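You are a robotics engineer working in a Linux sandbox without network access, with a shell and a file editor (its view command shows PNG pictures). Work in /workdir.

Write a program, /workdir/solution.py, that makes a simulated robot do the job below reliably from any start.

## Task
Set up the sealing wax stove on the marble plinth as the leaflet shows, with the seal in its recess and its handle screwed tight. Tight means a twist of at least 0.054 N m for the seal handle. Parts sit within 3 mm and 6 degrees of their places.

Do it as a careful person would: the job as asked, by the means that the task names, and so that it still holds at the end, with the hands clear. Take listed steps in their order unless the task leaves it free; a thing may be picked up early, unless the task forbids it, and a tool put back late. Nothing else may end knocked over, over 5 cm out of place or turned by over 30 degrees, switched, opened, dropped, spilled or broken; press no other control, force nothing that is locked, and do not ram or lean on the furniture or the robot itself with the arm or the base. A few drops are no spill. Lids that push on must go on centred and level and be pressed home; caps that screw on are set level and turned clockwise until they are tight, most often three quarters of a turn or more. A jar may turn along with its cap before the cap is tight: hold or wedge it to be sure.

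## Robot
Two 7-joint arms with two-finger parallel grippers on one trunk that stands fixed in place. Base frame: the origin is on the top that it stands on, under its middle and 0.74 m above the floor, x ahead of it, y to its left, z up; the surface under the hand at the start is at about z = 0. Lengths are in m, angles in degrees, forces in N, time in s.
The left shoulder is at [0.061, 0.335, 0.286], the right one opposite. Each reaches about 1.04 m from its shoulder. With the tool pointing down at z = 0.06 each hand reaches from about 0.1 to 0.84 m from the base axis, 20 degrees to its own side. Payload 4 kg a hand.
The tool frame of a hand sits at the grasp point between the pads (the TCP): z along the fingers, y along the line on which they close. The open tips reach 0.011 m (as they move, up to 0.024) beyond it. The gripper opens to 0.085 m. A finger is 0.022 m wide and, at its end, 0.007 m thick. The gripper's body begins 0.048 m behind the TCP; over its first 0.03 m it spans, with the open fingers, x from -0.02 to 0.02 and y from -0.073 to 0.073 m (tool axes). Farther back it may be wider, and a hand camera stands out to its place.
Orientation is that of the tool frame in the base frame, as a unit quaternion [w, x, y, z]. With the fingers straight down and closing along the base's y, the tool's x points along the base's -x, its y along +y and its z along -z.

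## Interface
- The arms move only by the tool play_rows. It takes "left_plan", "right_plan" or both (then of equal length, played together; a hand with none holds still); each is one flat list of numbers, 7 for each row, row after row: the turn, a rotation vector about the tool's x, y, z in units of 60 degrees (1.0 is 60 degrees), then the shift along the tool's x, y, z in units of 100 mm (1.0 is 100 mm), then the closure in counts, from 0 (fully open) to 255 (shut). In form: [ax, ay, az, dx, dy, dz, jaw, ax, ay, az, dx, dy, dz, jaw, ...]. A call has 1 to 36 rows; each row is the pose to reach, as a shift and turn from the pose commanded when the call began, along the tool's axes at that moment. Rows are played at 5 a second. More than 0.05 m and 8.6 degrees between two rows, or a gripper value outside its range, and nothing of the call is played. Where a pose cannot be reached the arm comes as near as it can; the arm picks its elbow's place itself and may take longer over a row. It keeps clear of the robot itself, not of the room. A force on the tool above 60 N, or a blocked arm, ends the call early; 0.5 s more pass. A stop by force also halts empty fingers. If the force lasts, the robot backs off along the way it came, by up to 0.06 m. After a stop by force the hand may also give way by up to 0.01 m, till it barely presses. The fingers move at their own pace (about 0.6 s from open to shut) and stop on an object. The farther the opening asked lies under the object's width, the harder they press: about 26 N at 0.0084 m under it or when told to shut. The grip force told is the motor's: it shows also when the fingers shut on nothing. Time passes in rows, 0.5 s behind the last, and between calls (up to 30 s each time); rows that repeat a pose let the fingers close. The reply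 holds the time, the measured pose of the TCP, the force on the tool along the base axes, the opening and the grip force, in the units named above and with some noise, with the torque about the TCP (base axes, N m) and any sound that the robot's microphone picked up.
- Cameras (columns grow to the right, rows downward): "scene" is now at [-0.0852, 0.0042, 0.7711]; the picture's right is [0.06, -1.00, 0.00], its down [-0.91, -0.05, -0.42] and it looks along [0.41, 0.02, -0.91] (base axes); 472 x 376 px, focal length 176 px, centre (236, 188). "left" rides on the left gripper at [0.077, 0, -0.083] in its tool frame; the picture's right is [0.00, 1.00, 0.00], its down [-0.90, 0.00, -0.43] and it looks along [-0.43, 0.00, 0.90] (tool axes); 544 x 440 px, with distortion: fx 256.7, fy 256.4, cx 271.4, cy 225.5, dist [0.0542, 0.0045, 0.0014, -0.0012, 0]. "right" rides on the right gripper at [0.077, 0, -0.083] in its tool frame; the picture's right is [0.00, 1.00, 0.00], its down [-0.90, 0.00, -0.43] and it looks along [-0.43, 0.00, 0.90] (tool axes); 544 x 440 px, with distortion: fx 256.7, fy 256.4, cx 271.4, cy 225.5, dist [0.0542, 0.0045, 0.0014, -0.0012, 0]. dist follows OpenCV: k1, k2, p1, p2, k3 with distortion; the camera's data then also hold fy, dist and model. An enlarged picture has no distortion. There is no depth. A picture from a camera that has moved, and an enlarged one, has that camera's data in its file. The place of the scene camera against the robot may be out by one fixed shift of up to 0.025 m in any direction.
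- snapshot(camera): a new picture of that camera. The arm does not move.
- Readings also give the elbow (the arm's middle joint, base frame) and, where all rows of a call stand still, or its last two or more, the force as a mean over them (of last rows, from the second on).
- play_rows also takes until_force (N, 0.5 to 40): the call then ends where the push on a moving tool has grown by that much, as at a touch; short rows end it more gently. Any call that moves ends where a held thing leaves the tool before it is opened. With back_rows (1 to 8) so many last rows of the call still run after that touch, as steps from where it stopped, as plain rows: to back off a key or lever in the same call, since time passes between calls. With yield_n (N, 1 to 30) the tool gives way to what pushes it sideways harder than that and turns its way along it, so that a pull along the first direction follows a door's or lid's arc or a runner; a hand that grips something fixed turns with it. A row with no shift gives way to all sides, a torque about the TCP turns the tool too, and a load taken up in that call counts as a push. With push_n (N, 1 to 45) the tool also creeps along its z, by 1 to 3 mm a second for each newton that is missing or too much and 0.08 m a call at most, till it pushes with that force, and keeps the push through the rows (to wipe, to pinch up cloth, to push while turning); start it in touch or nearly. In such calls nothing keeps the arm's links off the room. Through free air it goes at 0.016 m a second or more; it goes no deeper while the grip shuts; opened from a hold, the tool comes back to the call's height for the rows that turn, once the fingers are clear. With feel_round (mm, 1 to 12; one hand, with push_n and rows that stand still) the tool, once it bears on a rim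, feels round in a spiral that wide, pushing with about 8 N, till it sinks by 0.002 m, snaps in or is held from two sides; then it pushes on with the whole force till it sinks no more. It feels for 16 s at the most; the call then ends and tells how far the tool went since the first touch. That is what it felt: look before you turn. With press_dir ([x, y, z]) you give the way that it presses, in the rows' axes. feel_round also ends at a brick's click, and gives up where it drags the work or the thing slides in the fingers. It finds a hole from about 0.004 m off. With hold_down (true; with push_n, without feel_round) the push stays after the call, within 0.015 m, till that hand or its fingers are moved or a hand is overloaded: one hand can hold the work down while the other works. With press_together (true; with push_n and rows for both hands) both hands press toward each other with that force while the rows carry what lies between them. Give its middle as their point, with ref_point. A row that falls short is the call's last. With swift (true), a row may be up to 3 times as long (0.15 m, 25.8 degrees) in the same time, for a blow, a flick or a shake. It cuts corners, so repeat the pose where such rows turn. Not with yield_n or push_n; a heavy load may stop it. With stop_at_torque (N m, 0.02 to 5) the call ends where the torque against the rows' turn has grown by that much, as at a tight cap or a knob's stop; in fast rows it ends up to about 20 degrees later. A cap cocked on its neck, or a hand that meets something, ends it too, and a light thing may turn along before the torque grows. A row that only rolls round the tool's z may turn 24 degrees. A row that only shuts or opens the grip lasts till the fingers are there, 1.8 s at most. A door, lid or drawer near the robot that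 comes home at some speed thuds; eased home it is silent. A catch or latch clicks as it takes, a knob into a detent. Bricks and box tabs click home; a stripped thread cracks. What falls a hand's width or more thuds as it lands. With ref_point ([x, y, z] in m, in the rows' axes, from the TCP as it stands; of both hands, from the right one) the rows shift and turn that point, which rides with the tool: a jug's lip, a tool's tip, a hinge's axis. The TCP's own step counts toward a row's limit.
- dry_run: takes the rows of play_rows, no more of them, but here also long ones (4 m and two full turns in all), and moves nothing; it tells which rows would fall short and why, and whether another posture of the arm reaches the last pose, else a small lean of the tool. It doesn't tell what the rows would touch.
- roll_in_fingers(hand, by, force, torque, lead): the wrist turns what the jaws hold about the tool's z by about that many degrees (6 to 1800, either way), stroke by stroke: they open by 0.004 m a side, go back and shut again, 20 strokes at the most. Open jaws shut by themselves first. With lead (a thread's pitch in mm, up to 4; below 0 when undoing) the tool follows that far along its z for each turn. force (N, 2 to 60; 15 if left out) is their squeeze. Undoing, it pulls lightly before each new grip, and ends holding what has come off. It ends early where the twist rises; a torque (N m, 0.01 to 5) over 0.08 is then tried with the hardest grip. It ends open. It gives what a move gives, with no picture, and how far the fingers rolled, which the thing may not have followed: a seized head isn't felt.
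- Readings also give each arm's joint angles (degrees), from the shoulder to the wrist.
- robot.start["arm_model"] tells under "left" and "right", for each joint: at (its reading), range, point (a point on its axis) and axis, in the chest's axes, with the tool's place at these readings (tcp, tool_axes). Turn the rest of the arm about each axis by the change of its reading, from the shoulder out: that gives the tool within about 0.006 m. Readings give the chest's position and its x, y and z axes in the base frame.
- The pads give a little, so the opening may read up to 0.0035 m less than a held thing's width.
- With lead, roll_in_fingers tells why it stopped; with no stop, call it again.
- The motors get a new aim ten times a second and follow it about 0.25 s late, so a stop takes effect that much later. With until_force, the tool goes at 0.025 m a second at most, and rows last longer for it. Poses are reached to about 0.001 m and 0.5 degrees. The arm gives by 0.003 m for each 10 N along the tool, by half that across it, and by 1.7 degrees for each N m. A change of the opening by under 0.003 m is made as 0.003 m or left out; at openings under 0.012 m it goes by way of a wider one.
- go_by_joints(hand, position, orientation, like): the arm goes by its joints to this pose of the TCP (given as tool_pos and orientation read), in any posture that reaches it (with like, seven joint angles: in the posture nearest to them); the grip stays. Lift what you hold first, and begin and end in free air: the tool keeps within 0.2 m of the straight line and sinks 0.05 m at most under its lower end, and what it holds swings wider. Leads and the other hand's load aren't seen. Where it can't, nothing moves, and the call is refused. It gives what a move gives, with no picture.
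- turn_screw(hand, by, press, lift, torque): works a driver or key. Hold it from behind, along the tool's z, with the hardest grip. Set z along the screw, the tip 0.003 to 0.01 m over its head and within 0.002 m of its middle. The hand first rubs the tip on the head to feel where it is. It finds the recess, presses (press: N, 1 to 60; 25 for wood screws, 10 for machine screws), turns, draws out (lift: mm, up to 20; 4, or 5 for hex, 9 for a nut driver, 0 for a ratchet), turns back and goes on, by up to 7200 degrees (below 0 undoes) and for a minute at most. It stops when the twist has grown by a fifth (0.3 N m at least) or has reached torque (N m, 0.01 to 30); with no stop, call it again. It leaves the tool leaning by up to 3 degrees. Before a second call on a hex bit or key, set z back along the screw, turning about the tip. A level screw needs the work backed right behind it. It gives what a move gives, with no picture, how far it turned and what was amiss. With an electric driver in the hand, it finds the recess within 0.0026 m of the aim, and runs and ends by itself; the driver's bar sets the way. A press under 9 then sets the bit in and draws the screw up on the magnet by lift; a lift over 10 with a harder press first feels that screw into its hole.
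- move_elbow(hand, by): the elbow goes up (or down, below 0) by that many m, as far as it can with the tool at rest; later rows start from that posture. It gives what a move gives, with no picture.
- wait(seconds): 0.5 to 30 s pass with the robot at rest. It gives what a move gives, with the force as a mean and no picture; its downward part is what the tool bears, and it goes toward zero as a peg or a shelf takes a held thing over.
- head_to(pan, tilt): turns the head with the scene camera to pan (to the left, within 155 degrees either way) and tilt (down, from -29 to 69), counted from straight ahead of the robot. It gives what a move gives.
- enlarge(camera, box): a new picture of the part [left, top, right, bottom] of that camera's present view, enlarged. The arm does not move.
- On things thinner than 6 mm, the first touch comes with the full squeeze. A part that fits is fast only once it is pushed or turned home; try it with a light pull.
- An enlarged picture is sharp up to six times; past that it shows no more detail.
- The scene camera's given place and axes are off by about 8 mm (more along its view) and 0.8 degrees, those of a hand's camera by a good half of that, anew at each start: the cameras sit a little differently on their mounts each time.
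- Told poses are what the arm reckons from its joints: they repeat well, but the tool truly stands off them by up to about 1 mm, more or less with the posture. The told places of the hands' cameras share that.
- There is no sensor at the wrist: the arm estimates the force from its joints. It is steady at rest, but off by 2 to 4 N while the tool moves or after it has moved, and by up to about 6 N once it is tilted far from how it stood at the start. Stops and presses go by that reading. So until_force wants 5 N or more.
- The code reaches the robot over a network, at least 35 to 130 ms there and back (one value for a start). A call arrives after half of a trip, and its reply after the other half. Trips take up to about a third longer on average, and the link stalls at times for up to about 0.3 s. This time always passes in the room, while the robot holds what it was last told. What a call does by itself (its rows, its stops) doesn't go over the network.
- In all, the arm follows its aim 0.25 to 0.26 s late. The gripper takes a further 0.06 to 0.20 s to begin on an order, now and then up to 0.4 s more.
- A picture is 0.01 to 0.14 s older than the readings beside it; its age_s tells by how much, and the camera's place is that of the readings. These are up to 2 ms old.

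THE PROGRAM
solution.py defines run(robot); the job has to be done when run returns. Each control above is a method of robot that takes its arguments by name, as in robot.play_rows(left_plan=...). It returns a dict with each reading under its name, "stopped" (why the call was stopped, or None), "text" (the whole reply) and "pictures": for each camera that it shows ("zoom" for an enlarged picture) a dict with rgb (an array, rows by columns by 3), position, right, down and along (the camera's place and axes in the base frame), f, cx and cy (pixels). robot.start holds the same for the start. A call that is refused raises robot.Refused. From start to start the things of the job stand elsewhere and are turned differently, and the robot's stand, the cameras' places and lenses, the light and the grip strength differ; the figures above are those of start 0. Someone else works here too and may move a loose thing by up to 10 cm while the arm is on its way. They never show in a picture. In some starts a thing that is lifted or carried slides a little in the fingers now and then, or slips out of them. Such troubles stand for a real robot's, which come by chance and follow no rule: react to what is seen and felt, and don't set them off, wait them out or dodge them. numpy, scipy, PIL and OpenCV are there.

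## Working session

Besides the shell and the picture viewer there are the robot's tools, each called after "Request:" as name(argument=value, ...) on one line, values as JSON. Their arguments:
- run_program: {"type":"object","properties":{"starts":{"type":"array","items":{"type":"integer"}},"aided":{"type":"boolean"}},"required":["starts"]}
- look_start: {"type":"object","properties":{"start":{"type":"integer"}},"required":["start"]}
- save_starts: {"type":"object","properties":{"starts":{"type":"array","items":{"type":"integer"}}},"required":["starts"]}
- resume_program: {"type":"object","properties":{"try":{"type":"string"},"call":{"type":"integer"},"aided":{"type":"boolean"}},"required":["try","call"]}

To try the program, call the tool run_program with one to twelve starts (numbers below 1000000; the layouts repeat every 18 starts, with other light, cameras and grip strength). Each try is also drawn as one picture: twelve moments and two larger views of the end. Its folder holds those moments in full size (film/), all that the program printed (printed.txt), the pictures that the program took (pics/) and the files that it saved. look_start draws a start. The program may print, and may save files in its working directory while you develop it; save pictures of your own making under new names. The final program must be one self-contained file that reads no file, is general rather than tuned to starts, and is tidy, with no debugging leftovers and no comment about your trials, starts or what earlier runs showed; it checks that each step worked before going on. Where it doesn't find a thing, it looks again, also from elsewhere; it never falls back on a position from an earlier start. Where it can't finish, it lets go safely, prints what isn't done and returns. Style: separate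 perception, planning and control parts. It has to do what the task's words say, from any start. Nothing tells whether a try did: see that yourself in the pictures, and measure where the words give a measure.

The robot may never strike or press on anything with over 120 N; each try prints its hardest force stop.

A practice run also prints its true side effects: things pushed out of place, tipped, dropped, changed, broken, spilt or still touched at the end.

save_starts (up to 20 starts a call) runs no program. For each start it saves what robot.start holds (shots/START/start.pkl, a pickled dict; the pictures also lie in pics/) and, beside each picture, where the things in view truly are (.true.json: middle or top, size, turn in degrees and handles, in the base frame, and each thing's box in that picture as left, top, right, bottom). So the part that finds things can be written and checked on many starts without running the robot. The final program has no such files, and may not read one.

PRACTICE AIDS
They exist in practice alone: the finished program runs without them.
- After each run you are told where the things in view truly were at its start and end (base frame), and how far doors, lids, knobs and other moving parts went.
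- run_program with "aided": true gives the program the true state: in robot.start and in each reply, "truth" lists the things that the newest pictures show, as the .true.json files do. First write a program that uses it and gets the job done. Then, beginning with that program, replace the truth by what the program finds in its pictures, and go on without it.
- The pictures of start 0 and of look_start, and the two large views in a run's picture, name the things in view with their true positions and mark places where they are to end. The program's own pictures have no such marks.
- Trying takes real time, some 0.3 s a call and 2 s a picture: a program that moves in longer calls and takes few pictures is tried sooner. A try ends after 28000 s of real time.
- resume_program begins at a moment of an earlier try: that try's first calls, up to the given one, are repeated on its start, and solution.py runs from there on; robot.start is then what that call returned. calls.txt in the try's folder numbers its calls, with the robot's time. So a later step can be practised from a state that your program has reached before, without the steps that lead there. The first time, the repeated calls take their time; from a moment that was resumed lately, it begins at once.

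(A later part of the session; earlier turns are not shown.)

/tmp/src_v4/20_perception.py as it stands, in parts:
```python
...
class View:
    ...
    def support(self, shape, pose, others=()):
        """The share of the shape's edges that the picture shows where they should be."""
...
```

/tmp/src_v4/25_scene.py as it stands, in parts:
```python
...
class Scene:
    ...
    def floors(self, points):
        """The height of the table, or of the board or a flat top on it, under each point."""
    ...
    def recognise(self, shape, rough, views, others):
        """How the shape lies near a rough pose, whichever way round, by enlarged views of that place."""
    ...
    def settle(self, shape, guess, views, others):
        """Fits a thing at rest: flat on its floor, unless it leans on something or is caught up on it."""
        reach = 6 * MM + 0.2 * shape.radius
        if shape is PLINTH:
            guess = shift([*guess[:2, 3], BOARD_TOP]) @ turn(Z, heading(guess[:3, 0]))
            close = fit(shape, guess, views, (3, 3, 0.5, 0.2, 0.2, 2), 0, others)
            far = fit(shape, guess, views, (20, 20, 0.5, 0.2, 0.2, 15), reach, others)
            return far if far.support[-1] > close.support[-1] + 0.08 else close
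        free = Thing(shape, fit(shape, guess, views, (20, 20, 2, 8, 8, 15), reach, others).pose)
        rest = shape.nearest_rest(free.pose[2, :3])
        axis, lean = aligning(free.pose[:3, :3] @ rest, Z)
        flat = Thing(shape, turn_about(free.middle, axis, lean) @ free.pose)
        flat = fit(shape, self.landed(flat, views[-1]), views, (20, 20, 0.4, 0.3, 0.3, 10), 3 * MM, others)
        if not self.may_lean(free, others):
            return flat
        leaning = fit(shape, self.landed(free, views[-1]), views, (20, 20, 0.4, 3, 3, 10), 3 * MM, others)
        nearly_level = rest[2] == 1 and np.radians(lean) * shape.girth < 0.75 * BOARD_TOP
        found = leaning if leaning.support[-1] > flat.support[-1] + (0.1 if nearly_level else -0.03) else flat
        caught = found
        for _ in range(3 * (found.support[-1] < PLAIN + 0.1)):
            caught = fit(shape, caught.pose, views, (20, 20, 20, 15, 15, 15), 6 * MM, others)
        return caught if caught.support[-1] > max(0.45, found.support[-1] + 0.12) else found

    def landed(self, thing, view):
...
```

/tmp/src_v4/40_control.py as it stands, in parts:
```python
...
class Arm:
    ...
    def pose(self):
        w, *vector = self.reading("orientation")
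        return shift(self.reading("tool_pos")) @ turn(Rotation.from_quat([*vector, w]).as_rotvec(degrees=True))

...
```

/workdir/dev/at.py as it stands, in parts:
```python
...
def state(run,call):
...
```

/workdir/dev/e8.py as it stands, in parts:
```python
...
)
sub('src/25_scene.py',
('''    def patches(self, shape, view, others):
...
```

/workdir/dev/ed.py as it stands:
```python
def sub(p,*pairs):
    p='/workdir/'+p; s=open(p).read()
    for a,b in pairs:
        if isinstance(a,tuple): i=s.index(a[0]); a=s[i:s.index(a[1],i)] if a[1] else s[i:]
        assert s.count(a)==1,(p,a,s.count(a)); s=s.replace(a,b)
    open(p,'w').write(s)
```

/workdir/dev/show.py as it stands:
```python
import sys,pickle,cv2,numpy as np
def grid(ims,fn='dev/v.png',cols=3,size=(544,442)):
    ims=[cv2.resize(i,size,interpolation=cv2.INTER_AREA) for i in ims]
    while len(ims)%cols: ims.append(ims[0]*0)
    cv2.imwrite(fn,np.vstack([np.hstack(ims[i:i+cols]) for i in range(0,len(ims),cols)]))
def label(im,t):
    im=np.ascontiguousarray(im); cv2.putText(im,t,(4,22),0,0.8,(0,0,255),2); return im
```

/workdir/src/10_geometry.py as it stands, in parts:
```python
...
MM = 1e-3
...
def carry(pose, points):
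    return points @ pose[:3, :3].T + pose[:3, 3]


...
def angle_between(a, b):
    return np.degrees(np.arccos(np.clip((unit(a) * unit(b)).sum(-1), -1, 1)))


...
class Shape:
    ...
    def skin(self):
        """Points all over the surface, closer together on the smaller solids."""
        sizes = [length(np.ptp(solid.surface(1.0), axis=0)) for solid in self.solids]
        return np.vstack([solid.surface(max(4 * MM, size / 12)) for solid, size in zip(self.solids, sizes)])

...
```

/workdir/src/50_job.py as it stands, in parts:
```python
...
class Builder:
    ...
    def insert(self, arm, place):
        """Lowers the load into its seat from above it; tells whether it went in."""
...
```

```bash
cd /workdir && cat src/50_job.py; cat dev/hooks.py; cat dev/build.py; cat dev/at.py; cat dev/tr.sh
```

```text
# ======================================================================================
# The job: finding the parts, and setting them in their seats in the leaflet's order
# ======================================================================================

THREAD_PITCH, TIGHT = 1.25, 0.15  # mm, N m
HOVER = 12 * MM  # how far a load clears its floor, or the rim of its seat
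MOST_MISSES = 2  # of its seat, after which a part is set down and taken anew


class Watcher:
    """Keeps the scene true to what the hand cameras see."""

    def __init__(self, arms, scene):
        self.arms, self.scene = arms, scene
        self.plinth, self.seated = Thing(PLINTH, np.eye(4)), {}

    def survey(self, parts):
        """Looks over the table with both hands, and finds the board, the plinth and the parts."""
        wide = self.find_board()
        holders = [thing for thing in self.scene.things if thing.shape is HOLDER]
        for pillar, holder in zip([part for part in parts if part.shape is PILLAR], holders):
            self.scene.record(pillar, holder.pose @ at(0, 0, 2), [])
        order = [PILLAR, PLINTH, PLATE, TEA_LIGHT, SPOON, HANDLE, HEAD]
        things = sorted([self.plinth] + parts, key=lambda thing: order.index(thing.shape))
        for thing in [thing for thing in things if thing not in self.scene.things and not self.identify(thing, wide)]:
            thing.pose = self.scene.board.pose
            with suppress(Trouble):
                self.search(thing)

    def find_board(self):
        """Calibrates the cameras and places the board; gives each arm's wide view."""
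        pad_pictures = {arm: [arm.picture(FINGER_BOX)] for arm in self.arms}
        for offset in np.array([(0, 0, 0), (0.04, -0.05, 0), (0.04, 0.05, 0)]):
            wide = {}
            for arm in sorted(self.arms, key=lambda arm: abs(arm.pose[1, 3])):
                self.arms.travel(arm, vantage(TABLE_HALVES[arm.side] + offset, 0.43, lean=7))
            for arm in self.arms:
                picture = arm.picture(WIDE_BOX)
                pad_pictures[arm].append(arm.picture(FINGER_BOX))
                nominal = Camera(CAMERA_MOUNT, board_blue(picture["rgb"]))
                mount, _ = max((calibrate(pads, nominal, arm.gap) for pads in pad_pictures[arm]), key=lambda c: c[1])
                arm.camera = Camera(mount, nominal.blue)
                wide[arm] = View(picture, arm.camera, arm.pose, arm.gap)
            if self.scene.find_board(list(wide.values())) > 0.28:
                return wide
        self.scene.board = None
        raise Trouble("the board isn't to be seen")

    def accept(self, thing, found, views):
        """Records a fit if the views bear it out, for which less will do where the thing was expected."""
        found = self.scene.right_way_round(thing.shape, found, views[-1])
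        off, turned = thing.shape.misfit(thing.pose, found.pose)
        expected = thing in self.scene.things and off + turned / 350 < 0.012
        others = self.scene.others(thing, *self.riders(thing))
        if not self.scene.is_real(thing.shape, found, views[-1], others, expected):
            return False
        self.scene.record(thing, found.pose, views)
        for part, place in self.seated.items():
            part.pose = self.plinth.pose @ place
        return True

    def riders(self, thing):
        return list(self.seated) if thing is self.plinth else []

    def identify(self, thing, wide):
        """Whether the thing is at one of the places that look like it in the arms' wide views."""
        shape, others, sightings = thing.shape, self.scene.others(thing, *self.riders(thing)), []
        for rough in self.scene.spot(shape, list(wide.values()), others)[:4]:
            middle = carry(rough, shape.middle)
            for arm in sorted(wide, key=lambda arm: length(arm.pose[:3, 3] - middle)):
                if box := arm.camera.box(arm.pose, middle, 1.25 * shape.radius + 15 * MM):
                    views = [arm.view(box)]
                    found = self.scene.recognise(shape, rough, views, others)
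                    if found.support[0] > PLAIN and self.accept(thing, found, views):
                        return True
                    sightings.append((found, views))
        return any(self.accept(thing, *sighting) for sighting in sorted(sightings, key=lambda s: -s[0].support[0]))

    def search(self, thing):
        """Looks for a thing that isn't where it was, from one lookout after another."""
        for side, tool in lookouts(self.arms.free_sides, thing.middle):
            arm = self.arms.take_turn(side)
            if self.arms.travel(arm, tool, WIDE_OPEN):
                arm.set_jaws(WIDE_OPEN)
                if self.identify(thing, {arm: arm.view(WIDE_BOX)}):
                    return
        raise Hopeless(f"the {thing.shape.name} isn't to be seen anywhere")

    def lose(self, thing):
        self.scene.things = self.scene.others(thing)

    def know(self, thing):
        if thing not in self.scene.things:
            self.search(thing)

    def locate(self, arm, part):
        """Places a part exactly, from close by."""
        views, others = [arm.look(part.middle, part.shape.radius + 25 * MM)], self.scene.others(part)
        if part in self.seated:
            self.sight_plinth(arm, views[0])
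            return
        found = self.scene.settle(part.shape, part.pose, views, others)
        if part.shape is HEAD or found.support[0] < PLAIN:
            if found.support[0] > 0.25 and length(carry(found.pose, part.shape.middle) - part.middle) < 7 * MM:
                views = part.views[-2:] + views
            found = self.scene.recognise(part.shape, part.pose, views, others)
        if found.support[-1] < 0.4 and self.identify(part, {arm: arm.view(WIDE_BOX)}):
            return
        if not self.accept(part, found, views):
            self.lose(part)
            raise Trouble("it is no longer where it was")

    def sight_plinth(self, arm, view):
        """Places the plinth exactly from a close view."""
        found = self.scene.settle(PLINTH, self.plinth.pose, [view], self.scene.others(self.plinth))
        if not self.accept(self.plinth, found, [view]):
            self.lose(self.plinth)
            self.identify(self.plinth, {arm: arm.view(WIDE_BOX)})
            raise Trouble("the plinth is no longer where it was")

    def sight_load(self, arm, view, resting=False):
        """Finds how the load sits in the fingers."""
        part, others = arm.load, self.scene.others(arm.load)
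        axes = turn(Z, heading(arm.pose[:3, 1]) - 90)[:3, :3]
        firm = (2, 0.5, 0.3, 0.5, 0.5, 0.5) if resting else (0.2, 0.2, 0.2, 0.2, 0.2, 0.2)
        found = fit(part.shape, part.pose, [view], firm, 0, others, axes)
        slid = fit(part.shape, part.pose, [view], (1.5, 0.5, 5, 2, 12, 2), 8 * MM, others, axes)
        before, after = (view.project(carry(each.pose, part.shape.skin)) for each in (found, slid))
        plainly = length(after - before).mean() > 0.7 * MM * view.scale(part.middle)
        better = slid.support[0] > max(found.support[0] + 0.12, min(0.45, found.support[0] + 0.2), 0.33)
        part.pose = (slid if plainly and better else found).pose
        arm.grip = arm.grip._replace(pose=inverse(part.pose) @ arm.pose)

    def observers(self, point, aslant=False):
        """Gives an arm that sees the point from close by, and then one from each other side in turn."""
        yield from [arm for arm in self.arms if length(arm.pose[:3, 3] - point) < 0.14 and not aslant]
        height, leans = (0.14, (25, 35)) if aslant else (0.19, (0, 15))
        for side, tool in vantages(self.arms.free_sides, point, point[2] + height, (90, -90, 0, 180), leans):
            arm = self.arms.take_turn(side)
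            if self.arms.travel(arm, tool, WIDE_OPEN):
                yield arm

    def handle_height(self, handle):
        """How far the handle stands above its place on the stud, by a slanting look."""
        for arm in self.observers(handle.middle, aslant=True):
            view = arm.look(handle.middle, HANDLE.radius + 25 * MM)
            self.sight_plinth(arm, view)
            found = fit(HANDLE, handle.pose, [view], (0.3, 0.3, 5, 0.5, 0.5, 0.5), 5 * MM, self.scene.others(handle))
            if found.support[0] > 0.3:
                return found.pose[2, 3] - handle.pose[2, 3]
        raise Trouble("it isn't to be seen on its stud")

    def is_seated(self, part):
        """Whether a part shows in its seat, at the first look or the second. If not, it counts as loose again."""
        views, others = [], self.scene.others(part)
        for arm in islice(self.observers(part.middle), 2):
            views.append(arm.look(part.middle, part.shape.radius + 35 * MM))
            self.sight_plinth(arm, views[-1])
            found = fit(part.shape, part.pose, views[-1:], (2, 2, 1, 4, 4, 4), 5 * MM, others)
            off, turned = part.shape.misfit(part.pose, self.scene.right_way_round(part.shape, found, views[-1]).pose)
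            if found.support[0] > 0.3 and off < 2 * MM and turned < 4.5:
                return True
        del self.seated[part]
        if views:
            self.scene.record(part, fit(part.shape, part.pose, views, (6, 6, 1.5, 12, 12, 12), 8 * MM, others).pose, views)
        return False


class Builder:
    """Carries the steps out, checks each, and tries again where one has gone wrong."""

    def __init__(self, robot):
        self.scene = Scene()
        self.arms = Arms(robot, self.scene)
        self.watcher = Watcher(self.arms, self.scene)
        self.plinth, self.seated = self.watcher.plinth, self.watcher.seated
        self.steps = {Thing(shape, np.eye(4)): place for shape, place in STEPS}
        self.bad_picks, self.misses, self.fruitless, self.tight = [], 0, 0, False

    def build(self):
        """Works through the steps, and goes back to any that a last look finds undone."""
        self.watcher.survey(list(self.steps))
        for _ in range(3):
            for part, place in self.steps.items():
                if part not in self.seated:
                    self.install(part, place)
            if all(self.watcher.is_seated(part) for part in self.steps if part.shape in (SPOON, PLATE)):
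                return

    def install(self, part, place):
        self.bad_picks, self.misses, self.fruitless = [], 0, 0
        for _ in range(20):
            try:
                self.watcher.know(self.plinth)
                if part not in self.scene.things:
                    self.recover(part, place)
                elif part not in self.seated:
                    self.bring(part, place)
                elif part.shape is HANDLE:
                    self.screw_in(self.fetch(part, place))
                if part in self.seated and self.is_done(part):
                    return
            except Hopeless:
                raise
            except Trouble as trouble:
                print(f"{part.shape.name}: {trouble}")
                if isinstance(trouble, Dropped):
                    self.watcher.lose(part)
                elif isinstance(trouble, Shifted):
                    self.misses = MOST_MISSES
        raise Hopeless(f"the {part.shape.name} won't go into its seat")

    def recover(self, part, place):
        """Finds a lost part again, which may have fallen right into its seat."""
        self.watcher.search(part)
        off, turned = part.shape.misfit(self.plinth.pose @ place, part.pose)
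        if off < 5 * MM and turned < 5:
            self.seated[part], part.pose = place, self.plinth.pose @ place

    def is_done(self, part):
        if not self.watcher.is_seated(part):
            return False
        if part.shape is HANDLE:
            self.tight = self.tight and self.watcher.handle_height(part) < 2 * MM
            return self.tight
        return True

    def bring(self, part, place):
        """One try at the seat. A part that is held badly for it, or keeps missing it, is set down instead."""
        arm = next((arm for arm in self.arms if arm.load), None)
        if not arm:
            arm = self.fetch(part, place)
            arm.move_to(raised(arm.pose, HANDLING[part.shape].depth * MM + HOVER))
        place = self.carry_to_seat(arm, place) if self.misses < MOST_MISSES else None
        if place is None:
            self.set_down(arm)
            return
        self.misses += 1
        if self.insert(arm, place):
            self.seated[part], part.pose = place, self.plinth.pose @ place
            if part.shape is HANDLE:
                self.screw_in(arm)
            else:
                self.let_go(arm, arm.grip.width)

    def plans(self, part, place, arms):
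        """Transfers of a lying part: to its seat, or else to where it can be taken anew."""
        joints = {arm.side: arm.joints for arm in arms}
        for goals in (lambda: seat_goals(part.shape, self.plinth.pose @ place), lambda: staging_goals(self.scene, part)):
            untried = (transfer for transfer in transfers(self.scene, part, goals(), joints) if not any(
                side == transfer.side and effort(pick, part.pose @ transfer.grip.pose) < 0.05 for side, pick in self.bad_picks))
            yield from islice(untried, 5)

    def fetch(self, part, place):
        """Goes to the part, looks at it from close by, and grips it. Gives the arm that has it."""
        looked_from = None
        for _ in range(5):
            for side, grip, _ in self.plans(part, place, self.arms):
                arm, pick = self.arms.take_turn(side), part.pose @ grip.pose
                if looked_from == side and effort(arm.pose, pick @ STAND_OFF) < 0.06:
                    self.pick(arm, part, grip)
                    return arm
                if self.arms.travel(arm, pick @ STAND_OFF, grip.width + FINGER_PLAY, then=[pick]):
                    self.watcher.locate(arm, part)
                    looked_from = side
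                    break
                self.bad_picks.append((side, pick))
            else:
                break
        if part not in self.seated:
            self.watcher.lose(part)
        self.bad_picks, self.fruitless = [], self.fruitless + 1
        raise (Trouble if self.fruitless < 3 else Hopeless)(f"no hand can get at the {part.shape.name}")

    def pick(self, arm, part, grip):
        pick, arm.opening = part.pose @ grip.pose, grip.width + FINGER_PLAY
        arrived = arm.creep(pick @ at(0, 0, -55), pick, 10 * MM, 2 * MM)
        if arrived:
            arm.set_jaws(0)
        if not arrived or not arm.holds(grip.width):
            self.bad_picks.append((arm.side, pick))
            self.let_go(arm, grip.width)
            raise Trouble("the fingers didn't get hold of it")
        arm.load, arm.grip = part, grip._replace(pose=inverse(part.pose) @ arm.pose)
        self.watcher.sight_load(arm, arm.look(part.middle, part.shape.radius + 12 * MM), resting=True)

    def let_go(self, arm, width):
        arm.load = None
        arm.set_jaws(width + FINGER_PLAY)
        arm.move_to(arm.pose @ STAND_OFF)

    def carry_to(self, arm, goals, height):
        """Carries the load to so high above the best of the goals that it can get to, and gives that one."""
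        self.arms.take_turn(arm.side)
        for transfer in islice(transfers(self.scene, arm.load, goals, {arm.side: arm.joints}, arm.grip), 4):
            put = transfer.goal @ arm.grip.pose
            if self.arms.travel(arm, raised(put, height), then=[put]):
                return transfer.goal
        return None

    def carry_to_seat(self, arm, place):
        shape = arm.load.shape
        goal = self.carry_to(arm, seat_goals(shape, self.plinth.pose @ place), HANDLING[shape].depth * MM + HOVER)
        return None if goal is None else inverse(self.plinth.pose) @ goal

    def aim(self, arm, place):
        """The tool pose that seats the load, by a look at both it and the plinth."""
        part = arm.load
        between = (part.middle + carry(self.plinth.pose, place[:3, 3] * [1, 1, 0] + PLINTH_TOP * MM * Z)) / 2
        view = arm.look(between, max(55 * MM, part.shape.radius + 25 * MM))
        self.watcher.sight_load(arm, view)
        self.watcher.sight_plinth(arm, view)
        return self.plinth.pose @ place @ arm.grip.pose

    def insert(self, arm, place):
        """Lowers the load into its seat from above it; tells whether it went in."""
        depth, press = HANDLING[arm.load.shape].depth * MM, HANDLING[arm.load.shape].press * MM
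        put = self.aim(arm, place)
        if effort(raised(put, depth + HOVER), arm.pose) > 0.03:
            raise Trouble("it or the plinth has shifted")
        if arm.creep(raised(put, depth + HOVER), raised(put, depth + 7 * MM), 10 * MM, 2 * MM):
            put = self.aim(arm, place)
            if arm.creep(raised(put, depth + 6 * MM), raised(put, -press), 2 * MM, press + depth / 2):
                return True
            if arm.pose[2, 3] - put[2, 3] < depth + 5 * MM:
                arm.feel_way_in()
            if arm.pose[2, 3] - put[2, 3] < depth / 2:
                return True
        arm.move_to(raised(put, depth + HOVER))
        return False

    def set_down(self, arm):
        """Sets the load down on the open board, to take it anew."""
        part = arm.load
        goal = self.carry_to(arm, staging_goals(self.scene, part), HOVER)
        if goal is None:
            self.misses = 0
            raise Trouble("there is no room to set it down")
        self.watcher.sight_load(arm, arm.look(part.middle, part.shape.radius + 12 * MM))
        put = goal @ arm.grip.pose
        if effort(raised(put, HOVER), arm.pose) > 0.04:
            raise Trouble("it has turned in the fingers")
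        arm.creep(raised(put, HOVER), raised(put, -8 * MM), 2 * MM, 14 * MM)
        self.let_go(arm, arm.grip.width)
        part.views, self.bad_picks, self.misses = [], [], 0
        self.watcher.locate(arm, part)

    def screw_in(self, arm):
        """Rolls the held handle down its stud until the twist rises."""
        handle, arm.load = arm.load, None
        self.tight = arm.roll_till_tight(THREAD_PITCH, TIGHT)
        self.seated[handle], handle.pose = SCREWED_HOME, self.plinth.pose @ SCREWED_HOME
        self.let_go(arm, arm.grip.width)

    def withdraw(self):
        """Lays down whatever is still held, and takes both hands clear."""
        for arm in self.arms:
            with suppress(Trouble):
                if arm.load:
                    self.set_down(arm)
        for arm in self.arms:
            with suppress(Trouble):
                self.arms.park(arm)


def run(robot):
    builder = Builder(robot)
    try:
        builder.build()
    except Trouble as trouble:
        print(f"Stopped: {trouble}")
    builder.withdraw()
    loose = dict.fromkeys(part.shape.name for part in builder.steps if part not in builder.seated)
    undone = [f"a {name} isn't in its place" for name in loose]
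    undone += [] if builder.tight else ["the seal's handle isn't tight"]
    print(f"Not done: {'; '.join(undone)}." if undone else "The stove is set up and the seal's handle is tight.")


# ---------------------------------------------------------------- development hooks
import pickle as _pickle, time as _time, traceback as _tb
_LOG, _TRACE, _ST = [], [], dict(depth=0, t=0.0, truth=[], fits=[], pics=0)
_NAMES = {'plinth': 'marble plinth', 'pillar': 'brass pillar', 'plate': 'stove plate', 'spoon': 'melting spoon', 'seal head': 'square seal head'}
_SHORT_ROLL = __SHORT_ROLL__
_ONLY = __ONLY__
_DROPS = {w.split('=')[0]: int(w.split('=')[1]) for w in _ONLY if '=' in w}; _ONLY = [w for w in _ONLY if '=' not in w]
def _say(text):
    _TRACE.append(f"{_ST['t']:6.1f} c{len(_LOG):<3d} p{_ST['pics']:<3d}" + ' ' * _ST['depth'] + text)
def _r(v, n=1): return str([round(float(x), n) for x in np.ravel(v)]).replace(' ', '')
class _Recorder:
    def __init__(s, robot): s._r, s.start, s.Refused = robot, robot.start, robot.Refused
    def __getattr__(s, name):
        def call(**kw):
            if name == 'roll_in_fingers' and _SHORT_ROLL: kw['by'] = 100
            try: r = getattr(s._r, name)(**kw)
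            except s.Refused as e:
                _LOG.append((name, kw, str(e))); _say(f'REFUSED {name} {e}'); raise
            k = dict(r)
            if k.get('pictures'): k['pictures'] = {n: {a: b for a, b in p.items() if a != 'rgb'} for n, p in k['pictures'].items()}
            _ST['pics'] += name == 'enlarge'
            _LOG.append((name, kw, k)); _ST['t'] = r.get('time_s', _ST['t']); _ST['truth'] = r.get('truth', _ST['truth'])
            if name == 'dry_run' and 'every row is in reach' not in r: _say('DRY ' + r['text'][:230].replace('\n', ' '))
            if r.get('stopped') and 'changed by as much' not in r['stopped']: _say(f"STOP {name} {r['stopped'][:150]}")
            for key in r:
                if 'sound' in key or 'heard' in key: _say(f'SOUND {key} {r[key]}')
            if name == 'roll_in_fingers': _say(f"rolled {r.get('fingers rolled')} strokes {r.get('strokes')}")
            if name == 'go_by_joints':
                off = np.array(r[kw['hand'] + '_joint angles']) - kw['like']
                if abs(off).max() > 4: _say(f'POSTURE off {_r(off, 0)}')
            return r
        return call
def _truth(thing):
    c = [t for t in _ST['truth'] if t['name'] == _NAMES.get(thing.shape.name, thing.shape.name)]
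    if not c: return ''
    t = min(c, key=lambda t: length(np.array(t['centre']) - thing.middle))
    return f" err{_r((thing.middle - t['centre']) / MM)} tilt {angle_between(thing.pose[:3, 2], Z):.0f}/{t['tilt']}"
def _delta(shape, a, b):
    return f"d{_r((carry(b, shape.middle) - carry(a, shape.middle)) / MM)} r{_r(rotation_vector(b @ inverse(a)))}"
def _name(a): return a.shape.name if isinstance(a, Thing) else a.side if isinstance(a, Arm) else None
def _wrap(cls, name, after=None, before=None, enter=False):
    f = getattr(cls, name)
    def g(self, *a, **k):
        head = name + '(' + ','.join(filter(None, map(_name, a))) + ')'
        pre = before(self, *a, **k) if before else None
        if enter: _say(head)
        _ST['depth'] += enter; t0 = _time.process_time()
        try: r = f(self, *a, **k)
        except Trouble as e:
            if not getattr(e, 'told', 0): _say(f'{head} TROUBLE {e}'); e.told = 1
            raise
        finally: _ST['depth'] -= enter
        if after: _say(f'{head} {after(self, r, pre, *a, **k)}' + (f' cpu{_time.process_time() - t0:.1f}' if _time.process_time() - t0 > 1.5 else ''))
        return r
    setattr(cls, name, g)
_fit, _calibrate = fit, calibrate
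def fit(*a, **k):
    r = _fit(*a, **k); _ST['fits'] = _ST['fits'][-3:] + [r]; return r
def calibrate(*a):
    r = _calibrate(*a); d = inverse(CAMERA_MOUNT) @ r[0]; _say(f'calibrate {_r(d[:3, 3] / MM)} {_r(rotation_vector(d), 2)} {r[1]:.2f}'); return r
def _pd(side, T):
    return f"{_r(T[:3, 3] / MM, 0)} lean{lean_of(T):.0f}"
_wrap(Scene, 'find_board', lambda s, r, p, *a: f'{r:.2f} {_r(s.board.pose[:3, 3] / MM)}')
_wrap(Watcher, 'accept', lambda s, r, p, th, found, views: f"{'ok' if r else 'NO'} s{_r(found.support, 2)} " + (_delta(th.shape, p, found.pose) if p is not None else _r(carry(found.pose, th.shape.middle) / MM)) + _truth(Thing(th.shape, found.pose)),
      lambda s, th, *a: th.pose.copy() if th in s.scene.things else None)
_wrap(Watcher, 'sight_load', lambda s, r, p, arm, *a, **k: f"s{_r([f.support[0] for f in _ST['fits'][-2:]], 2)} {_delta(arm.load.shape, p, arm.load.pose)} loose {_delta(arm.load.shape, p, _ST['fits'][-1].pose)} gap{arm.gap / MM:.1f}" + _truth(arm.load), lambda s, arm, *a, **k: arm.load.pose.copy())
_wrap(Watcher, 'is_seated', lambda s, r, p, part: f"{'ok' if r else 'NO'} s{_r(_ST['fits'][-1].support, 2)} {_delta(part.shape, s.plinth.pose @ p, _ST['fits'][-1].pose)}" + _truth(part), lambda s, part: s.seated[part])
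_wrap(Watcher, 'handle_height', lambda s, r, p, part: f"{r / MM:.1f} s{_r(_ST['fits'][-1].support, 2)}" + _truth(part))
_wrap(Arms, 'travel', lambda s, r, p, arm, target, *a, **k: f"{'ok' if r else 'NO'} {_pd(arm.side, target)} j{_r(arm.joints, 0)}")
_wrap(Arm, 'creep', lambda s, r, p, via, target, *a: f"{'ok' if r else 'NO'} left{_r((s.pose - target)[:3, 3] / MM)}")
_wrap(Arm, 'feel_way_in', lambda s, r, p: f"went{_r((s.pose - p)[:3, 3] / MM)}", lambda s: s.pose)
for _n in ('search', 'identify', 'locate'): _wrap(Watcher, _n, enter=True)
for _n in ('install', 'fetch', 'insert', 'set_down', 'screw_in', 'withdraw'): _wrap(Builder, _n, enter=True)
if _DROPS:  # stress test: let the load fall somewhere on its way
    _travel, _left = Arms.travel, {}
    def _dropping(s, arm, target, opening=None, then=()):
        part = arm.load
        if part and then and _left.setdefault(part, _DROPS.get(part.shape.name.split()[-1], 0)) > 0:
            router = s.router(arm, 0)
            way = next(filter(None, (router.route(arm.joints, e, 0) for e in end_postures(arm.chain, arm.side, arm.joints, target, then))), None)
            if way:
                _left[part] -= 1; way = np.array([arm.joints] + way); rng = np.random.default_rng(int(_ST['t'] * 100))
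                run = np.r_[0, np.cumsum(length(np.diff(way, axis=0)))]; cut = min(run[-1], rng.uniform(0.1, 1.15) * run[-1])
                for q in way[1:][run[1:] < cut]: arm.move_joints(q)
                arm.move_joints(np.array([np.interp(cut, run, c) for c in way.T]))
                _say(f'DROP {part.shape.name} at {_r(part.middle / MM, 0)} bottom {part.bottom / MM:.0f}')
                arm.opening = min(85, arm.grip.width + 22); arm.call('play_rows', **arm.rows([arm.pose] * 4))
                arm.call('play_rows', **arm.rows(line(arm.pose, raised(arm.pose, 0.03)))); arm.set_jaws(0)
        return _travel(s, arm, target, opening, then)
    Arms.travel = _dropping
if _SHORT_ROLL:
    Builder.is_done = lambda s, part: s.watcher.is_seated(part)
if _ONLY:
    def _build(s):
        s.watcher.survey(list(s.steps))
        for part, place in s.steps.items():
            if part.shape.name.split()[-1] in _ONLY: s.install(part, place)
    Builder.build = _build
_run = run
def run(robot):
    start = {k: v for k, v in robot.start.items() if k != 'pictures'}
    try: _run(_Recorder(robot))
    except Exception: _say(_tb.format_exc()); print(_tb.format_exc()[-600:])
    finally:
        _say(f'END cpu {_time.process_time():.0f}')
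        if type(robot).__name__ != 'Replay':
            _pickle.dump((start, _LOG), open('log.pkl', 'wb')); open('trace.txt', 'w').write('\n'.join(_TRACE) + '\n')
import sys,glob
mode=sys.argv[1] if len(sys.argv)>1 else 'dev'
s=''.join(open(f).read() for f in sorted(glob.glob('/workdir/src/*.py')))
if mode!='final': s+=open('/workdir/dev/hooks.py').read().replace('__SHORT_ROLL__',str(mode=='short')).replace('__ONLY__',repr(sys.argv[2:]))
open('/workdir/solution.py','w').write(s); compile(s,'solution.py','exec'); print(mode,len(s.splitlines()),'lines')
"""state(run, call): the run's own program replayed up to that call; gives (module, builder). Cached states hold plain data."""
import replay,pickle,os,sys
from env import *
from rec import shots
SH={v.name:v for v in vars(S).values() if isinstance(v,Shape)}
def state(run,call):
    f=f'/tmp/state_{run}_{call}.pkl'
    if not os.path.exists(f):
        keep=sys.modules['sol']; m=replay.module(run); B=[]; init=m.Builder.__init__
        m.Builder.__init__=lambda s,r:(init(s,r),B.append(s))[0]
        replay.play(m,run,call); b=B[0]; sys.modules['sol']=keep
        T=b.scene.things+[t for t in [b.plinth,*b.steps] if t not in b.scene.things]
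        pickle.dump(dict(board=b.scene.board.pose,leaflet=(b.scene.leaflet.shape.solids[0].half,b.scene.leaflet.shape.solids[0].frame,b.scene.leaflet.pose),things=[(t.shape.name,t.pose,t in b.scene.things,t in b.seated) for t in T],
            arms={a.side:dict(q=a.joints,mount=a.camera.mount,blue=a.camera.blue,load=T.index(a.load) if a.load else None,grip=a.grip and tuple(a.grip)) for a in b.arms}),open(f,'wb'))
    d=pickle.load(open(f,'rb')); sc=Scene(); sc.board=Thing(BOARD,d['board']); h,fr,lp=d['leaflet']; sc.leaflet=Thing(Shape('leaflet',[Block(WHITE,h*2/MM,fr)]),lp)
    T=[Thing(SH[n],p) for n,p,k,s in d['things']]; sc.things=[t for t,r in zip(T,d['things']) if r[2]]
    P=shots(run)
    class L:
        def __getitem__(s,k): p=P[k]; a=d['arms'][p['side']]; return View(p['pic'],Camera(a['mount'],a['blue']),p['tool'],p['gap'])
    return sc,T,d['arms'],L(),P
# dev/tr.sh RUN [from_time [to_time]]: compact trace
awk -v a=${2:-0} -v b=${3:-9999} '$1>=a && $1<=b' /workdir/runs/$1/trace.txt | grep -v "calibrate\|  *fetch([a-z ]*)$\|locate([a-z, ]*)$\|insert([a-z]*)$\|identify([a-z ]*)$" | sed -E 's/\.0([],])/\1/g; s/-0([],])/0\1/g; s/ +/ /g; s/ q\[.*//; s/ loose d/ L/; s/seal //g' | cut -c1-${W:-190}
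```

```bash
cd /workdir && python - <<'E'
import sys; sys.path.insert(0,'dev')
from ed import sub
sub('src/25_scene.py',("""        return caught if caught.support[-1] > max(0.45, found.support[-1] + 0.12) else found
""","""        skin = carry(caught.pose, shape.skin)
        sunk = (skin[:, 2] < self.floors(skin) - 3 * MM).mean() > 0.02
        return caught if not sunk and caught.support[-1] > max(0.45, found.support[-1] + 0.12) else found
"""))
E
python dev/build.py dev; cat dev/ed.py; ls dev runs; W=170 bash dev/tr.sh 020_start124 0 60
```

```text
dev 2068 lines
def sub(p,*pairs):
    p='/workdir/'+p; s=open(p).read()
    for a,b in pairs:
        if isinstance(a,tuple): i=s.index(a[0]); a=s[i:s.index(a[1],i)] if a[1] else s[i:]
        assert s.count(a)==1,(p,a,s.count(a)); s=s.replace(a,b)
    open(p,'w').write(s)
dev:
a.py
at.py
build.py
c1.py
cal11.npy
calls.py
d1.py
d2.py
d3.py
d4.py
d5.py
e1.py
e2.py
e3.py
e4.py
e5.py
e6.py
e7.py
e8.py
e9.py
ed.py
env.py
exp10.py
exp12.py
exp8.py
g1.png
g2.png
hooks.py
kin0.py
lib0.py
m1.py
m2.py
m3.py
m4.py
m5.py
m6.py
near.py
par.sh
rec.py
replay.py
scene0.pkl
scene1.pkl
scene10.pkl
scene11.pkl
scene12.pkl
scene13.pkl
scene14.pkl
scene2.pkl
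scene3.pkl
scene5.pkl
scene6.pkl
scene7.pkl
sh2.py
sheet.py
show.py
t1.py
t2.py
t3.py
t4.py
t5.py
t6.py
t7.py
t8.py
t9.py
tr.sh
u1.py
u2.py
u3.py
u4.py
u5.py
u6.py
u7.py
v.png
v0.png
v1.png
v2.png
w1.py
w2.py
w3.py
w4.py
w5.py
w6.py

runs:
002_start0
003_start0
004_start11
005_start11
006_start12
006_start13
006_start15
006_start16
006_start17
006_start2
007_start4
008_start1
008_start4
008_start9
010_start22
010_start40
010_start58
011_start58
012_start0
012_start1
012_start10
012_start11
012_start12
012_start13
012_start14
012_start2
012_start3
012_start5
012_start6
012_start7
013_start0
013_start1
014_start0
014_start11
014_start12
014_start14
015_start23
015_start24
015_start31
015_start33
016_start12
016_start14
016_start33
017_start0
017_start13
017_start14
017_start33
017_start5
017_start7
018_start0
018_start13
018_start3
018_start5
019_start1
019_start12
019_start14
019_start6
020_start112
020_start116
020_start117
020_start123
020_start124
020_start125
 9.2 c3 p2 travel(left) ok [386,160,357] lean7 j[26,12,2,84,-3,90,-24]
 18.4 c5 p2 travel(right) ok [386,-210,357] lean7 j[15,10,-3,87,-2,90,-18]
 20.8 c11 p6 find_board() 0.49 [340.9,-181.1,-0.2]
 20.8 c12 p7 accept(plinth) ok s[0.82] [379.2,-206.1,25.7]
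 20.8 c13 p8 accept(plate) ok s[0.67] [360.8,-23.2,27.1]
 20.8 c14 p9 accept(tea light) ok s[0.61] [198.6,37.5,12.9]
 20.8 c15 p10 accept(spoon) ok s[0.68] [297.7,-472.1,19.3]
 20.8 c16 p11 accept(handle) ok s[0.66] [188,-341.4,16.3]
 20.8 c17 p12 accept(head) ok s[0.6] [166.3,-108.4,3.8]
 20.8 c17 p12 install(tea light)
```

```bash
cd /workdir/dev && cat env.py | head -40; cat > x1.py <<'E'
from at import *
sc,T,arms,V,P=state('020_start124',17)
for name,pic in (('tea light',9),('seal head',12)):
    th=[t for t in T if t.shape.name==name][0]
    v=V[pic]; others=[t for t in sc.things if t is not th]
    f=sc.recognise(th.shape,th.pose,[v],others)
    print(name,th.middle/MM, '->',carry(f.pose,th.shape.middle)/MM, f.support, angle_between(f.pose[:3,2],Z))
E
python x1.py; grep -i -A14 "start" ../runs/020_start124/*.json 2>/dev/null | head -5; ls ../runs/020_start124
```

```text
import sys,pickle,cv2,numpy as np,glob,time
sys.path.insert(0,'/workdir/dev')
from show import *
def load(*names):
    g={'__name__':'sol'}
    import types
    m=types.ModuleType('sol'); sys.modules['sol']=m
    for f in sorted(glob.glob('/workdir/src/*.py')):
        if not names or any(n in f for n in names): exec(compile(open(f).read(),f,'exec'),m.__dict__)
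    return m
S=load()
globals().update({k:v for k,v in S.__dict__.items() if not k.startswith('__')})
def toolpose(st,side):
    q=st[side+'_orientation']; T=shift(st[side+'_tool_pos']); T[:3,:3]=Rotation.from_quat([*q[1:],q[0]]).as_matrix(); return T
def toldcam(p):
    T=shift(p['position']); T[:3,:3]=np.array([p['right'],p['down'],p['along']]).T; return T
def draw(view,items,zoom=1,others=()):
    im=np.clip(view.rgb[...,::-1],0,255).astype(np.uint8); im=cv2.resize(im,None,fx=zoom,fy=zoom,interpolation=cv2.INTER_CUBIC)
    for shape,pose in items:
        e=view.edges(shape,pose,others)
        for u,o in zip(e.pixels,e.outline): cv2.circle(im,tuple(np.round(((u+0.5)*zoom-0.5)*16).astype(int).tolist()),18,(0,255,0) if o else (0,0,255),-1,cv2.LINE_AA,4)
    return im
np.set_printoptions(precision=2,suppress=True,linewidth=200)
STARTS=[0,1,2,3,5,6,7,10,11,12,13,14]
def data(s): return pickle.load(open(f'/workdir/runs/012_start{s}/log.pkl','rb'))

def setup(s):
    d=data(s); V={}
    for side in ('left','right'):
        E=[e for e in d['log'] if e['side']==side]
        cam=Camera(CAMERA_MOUNT,board_blue(E[0]['pic']['rgb']))
        cam.mount,q=calibrate(E[1]['pic'],cam,E[1]['st'][side+'_finger_gap'])
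        for e in E: V.setdefault(e['name'],[]).append(View(e['pic'],cam,toolpose(e['st'],side),e['st'][side+'_finger_gap']))
    return d,V
replay ended: end
tea light [198.61  37.49  12.95] -> [203.12  39.7   20.51] [np.float64(0.555371503056165)] 72.03090498503482
seal head [ 166.29 -108.38    3.79] -> [ 171.9  -110.3    11.98] [np.float64(0.642286187947417)] 89.99710681752146
calls.txt
film
film.png
log.pkl
pics
printed.txt
solution.py
trace.txt
```

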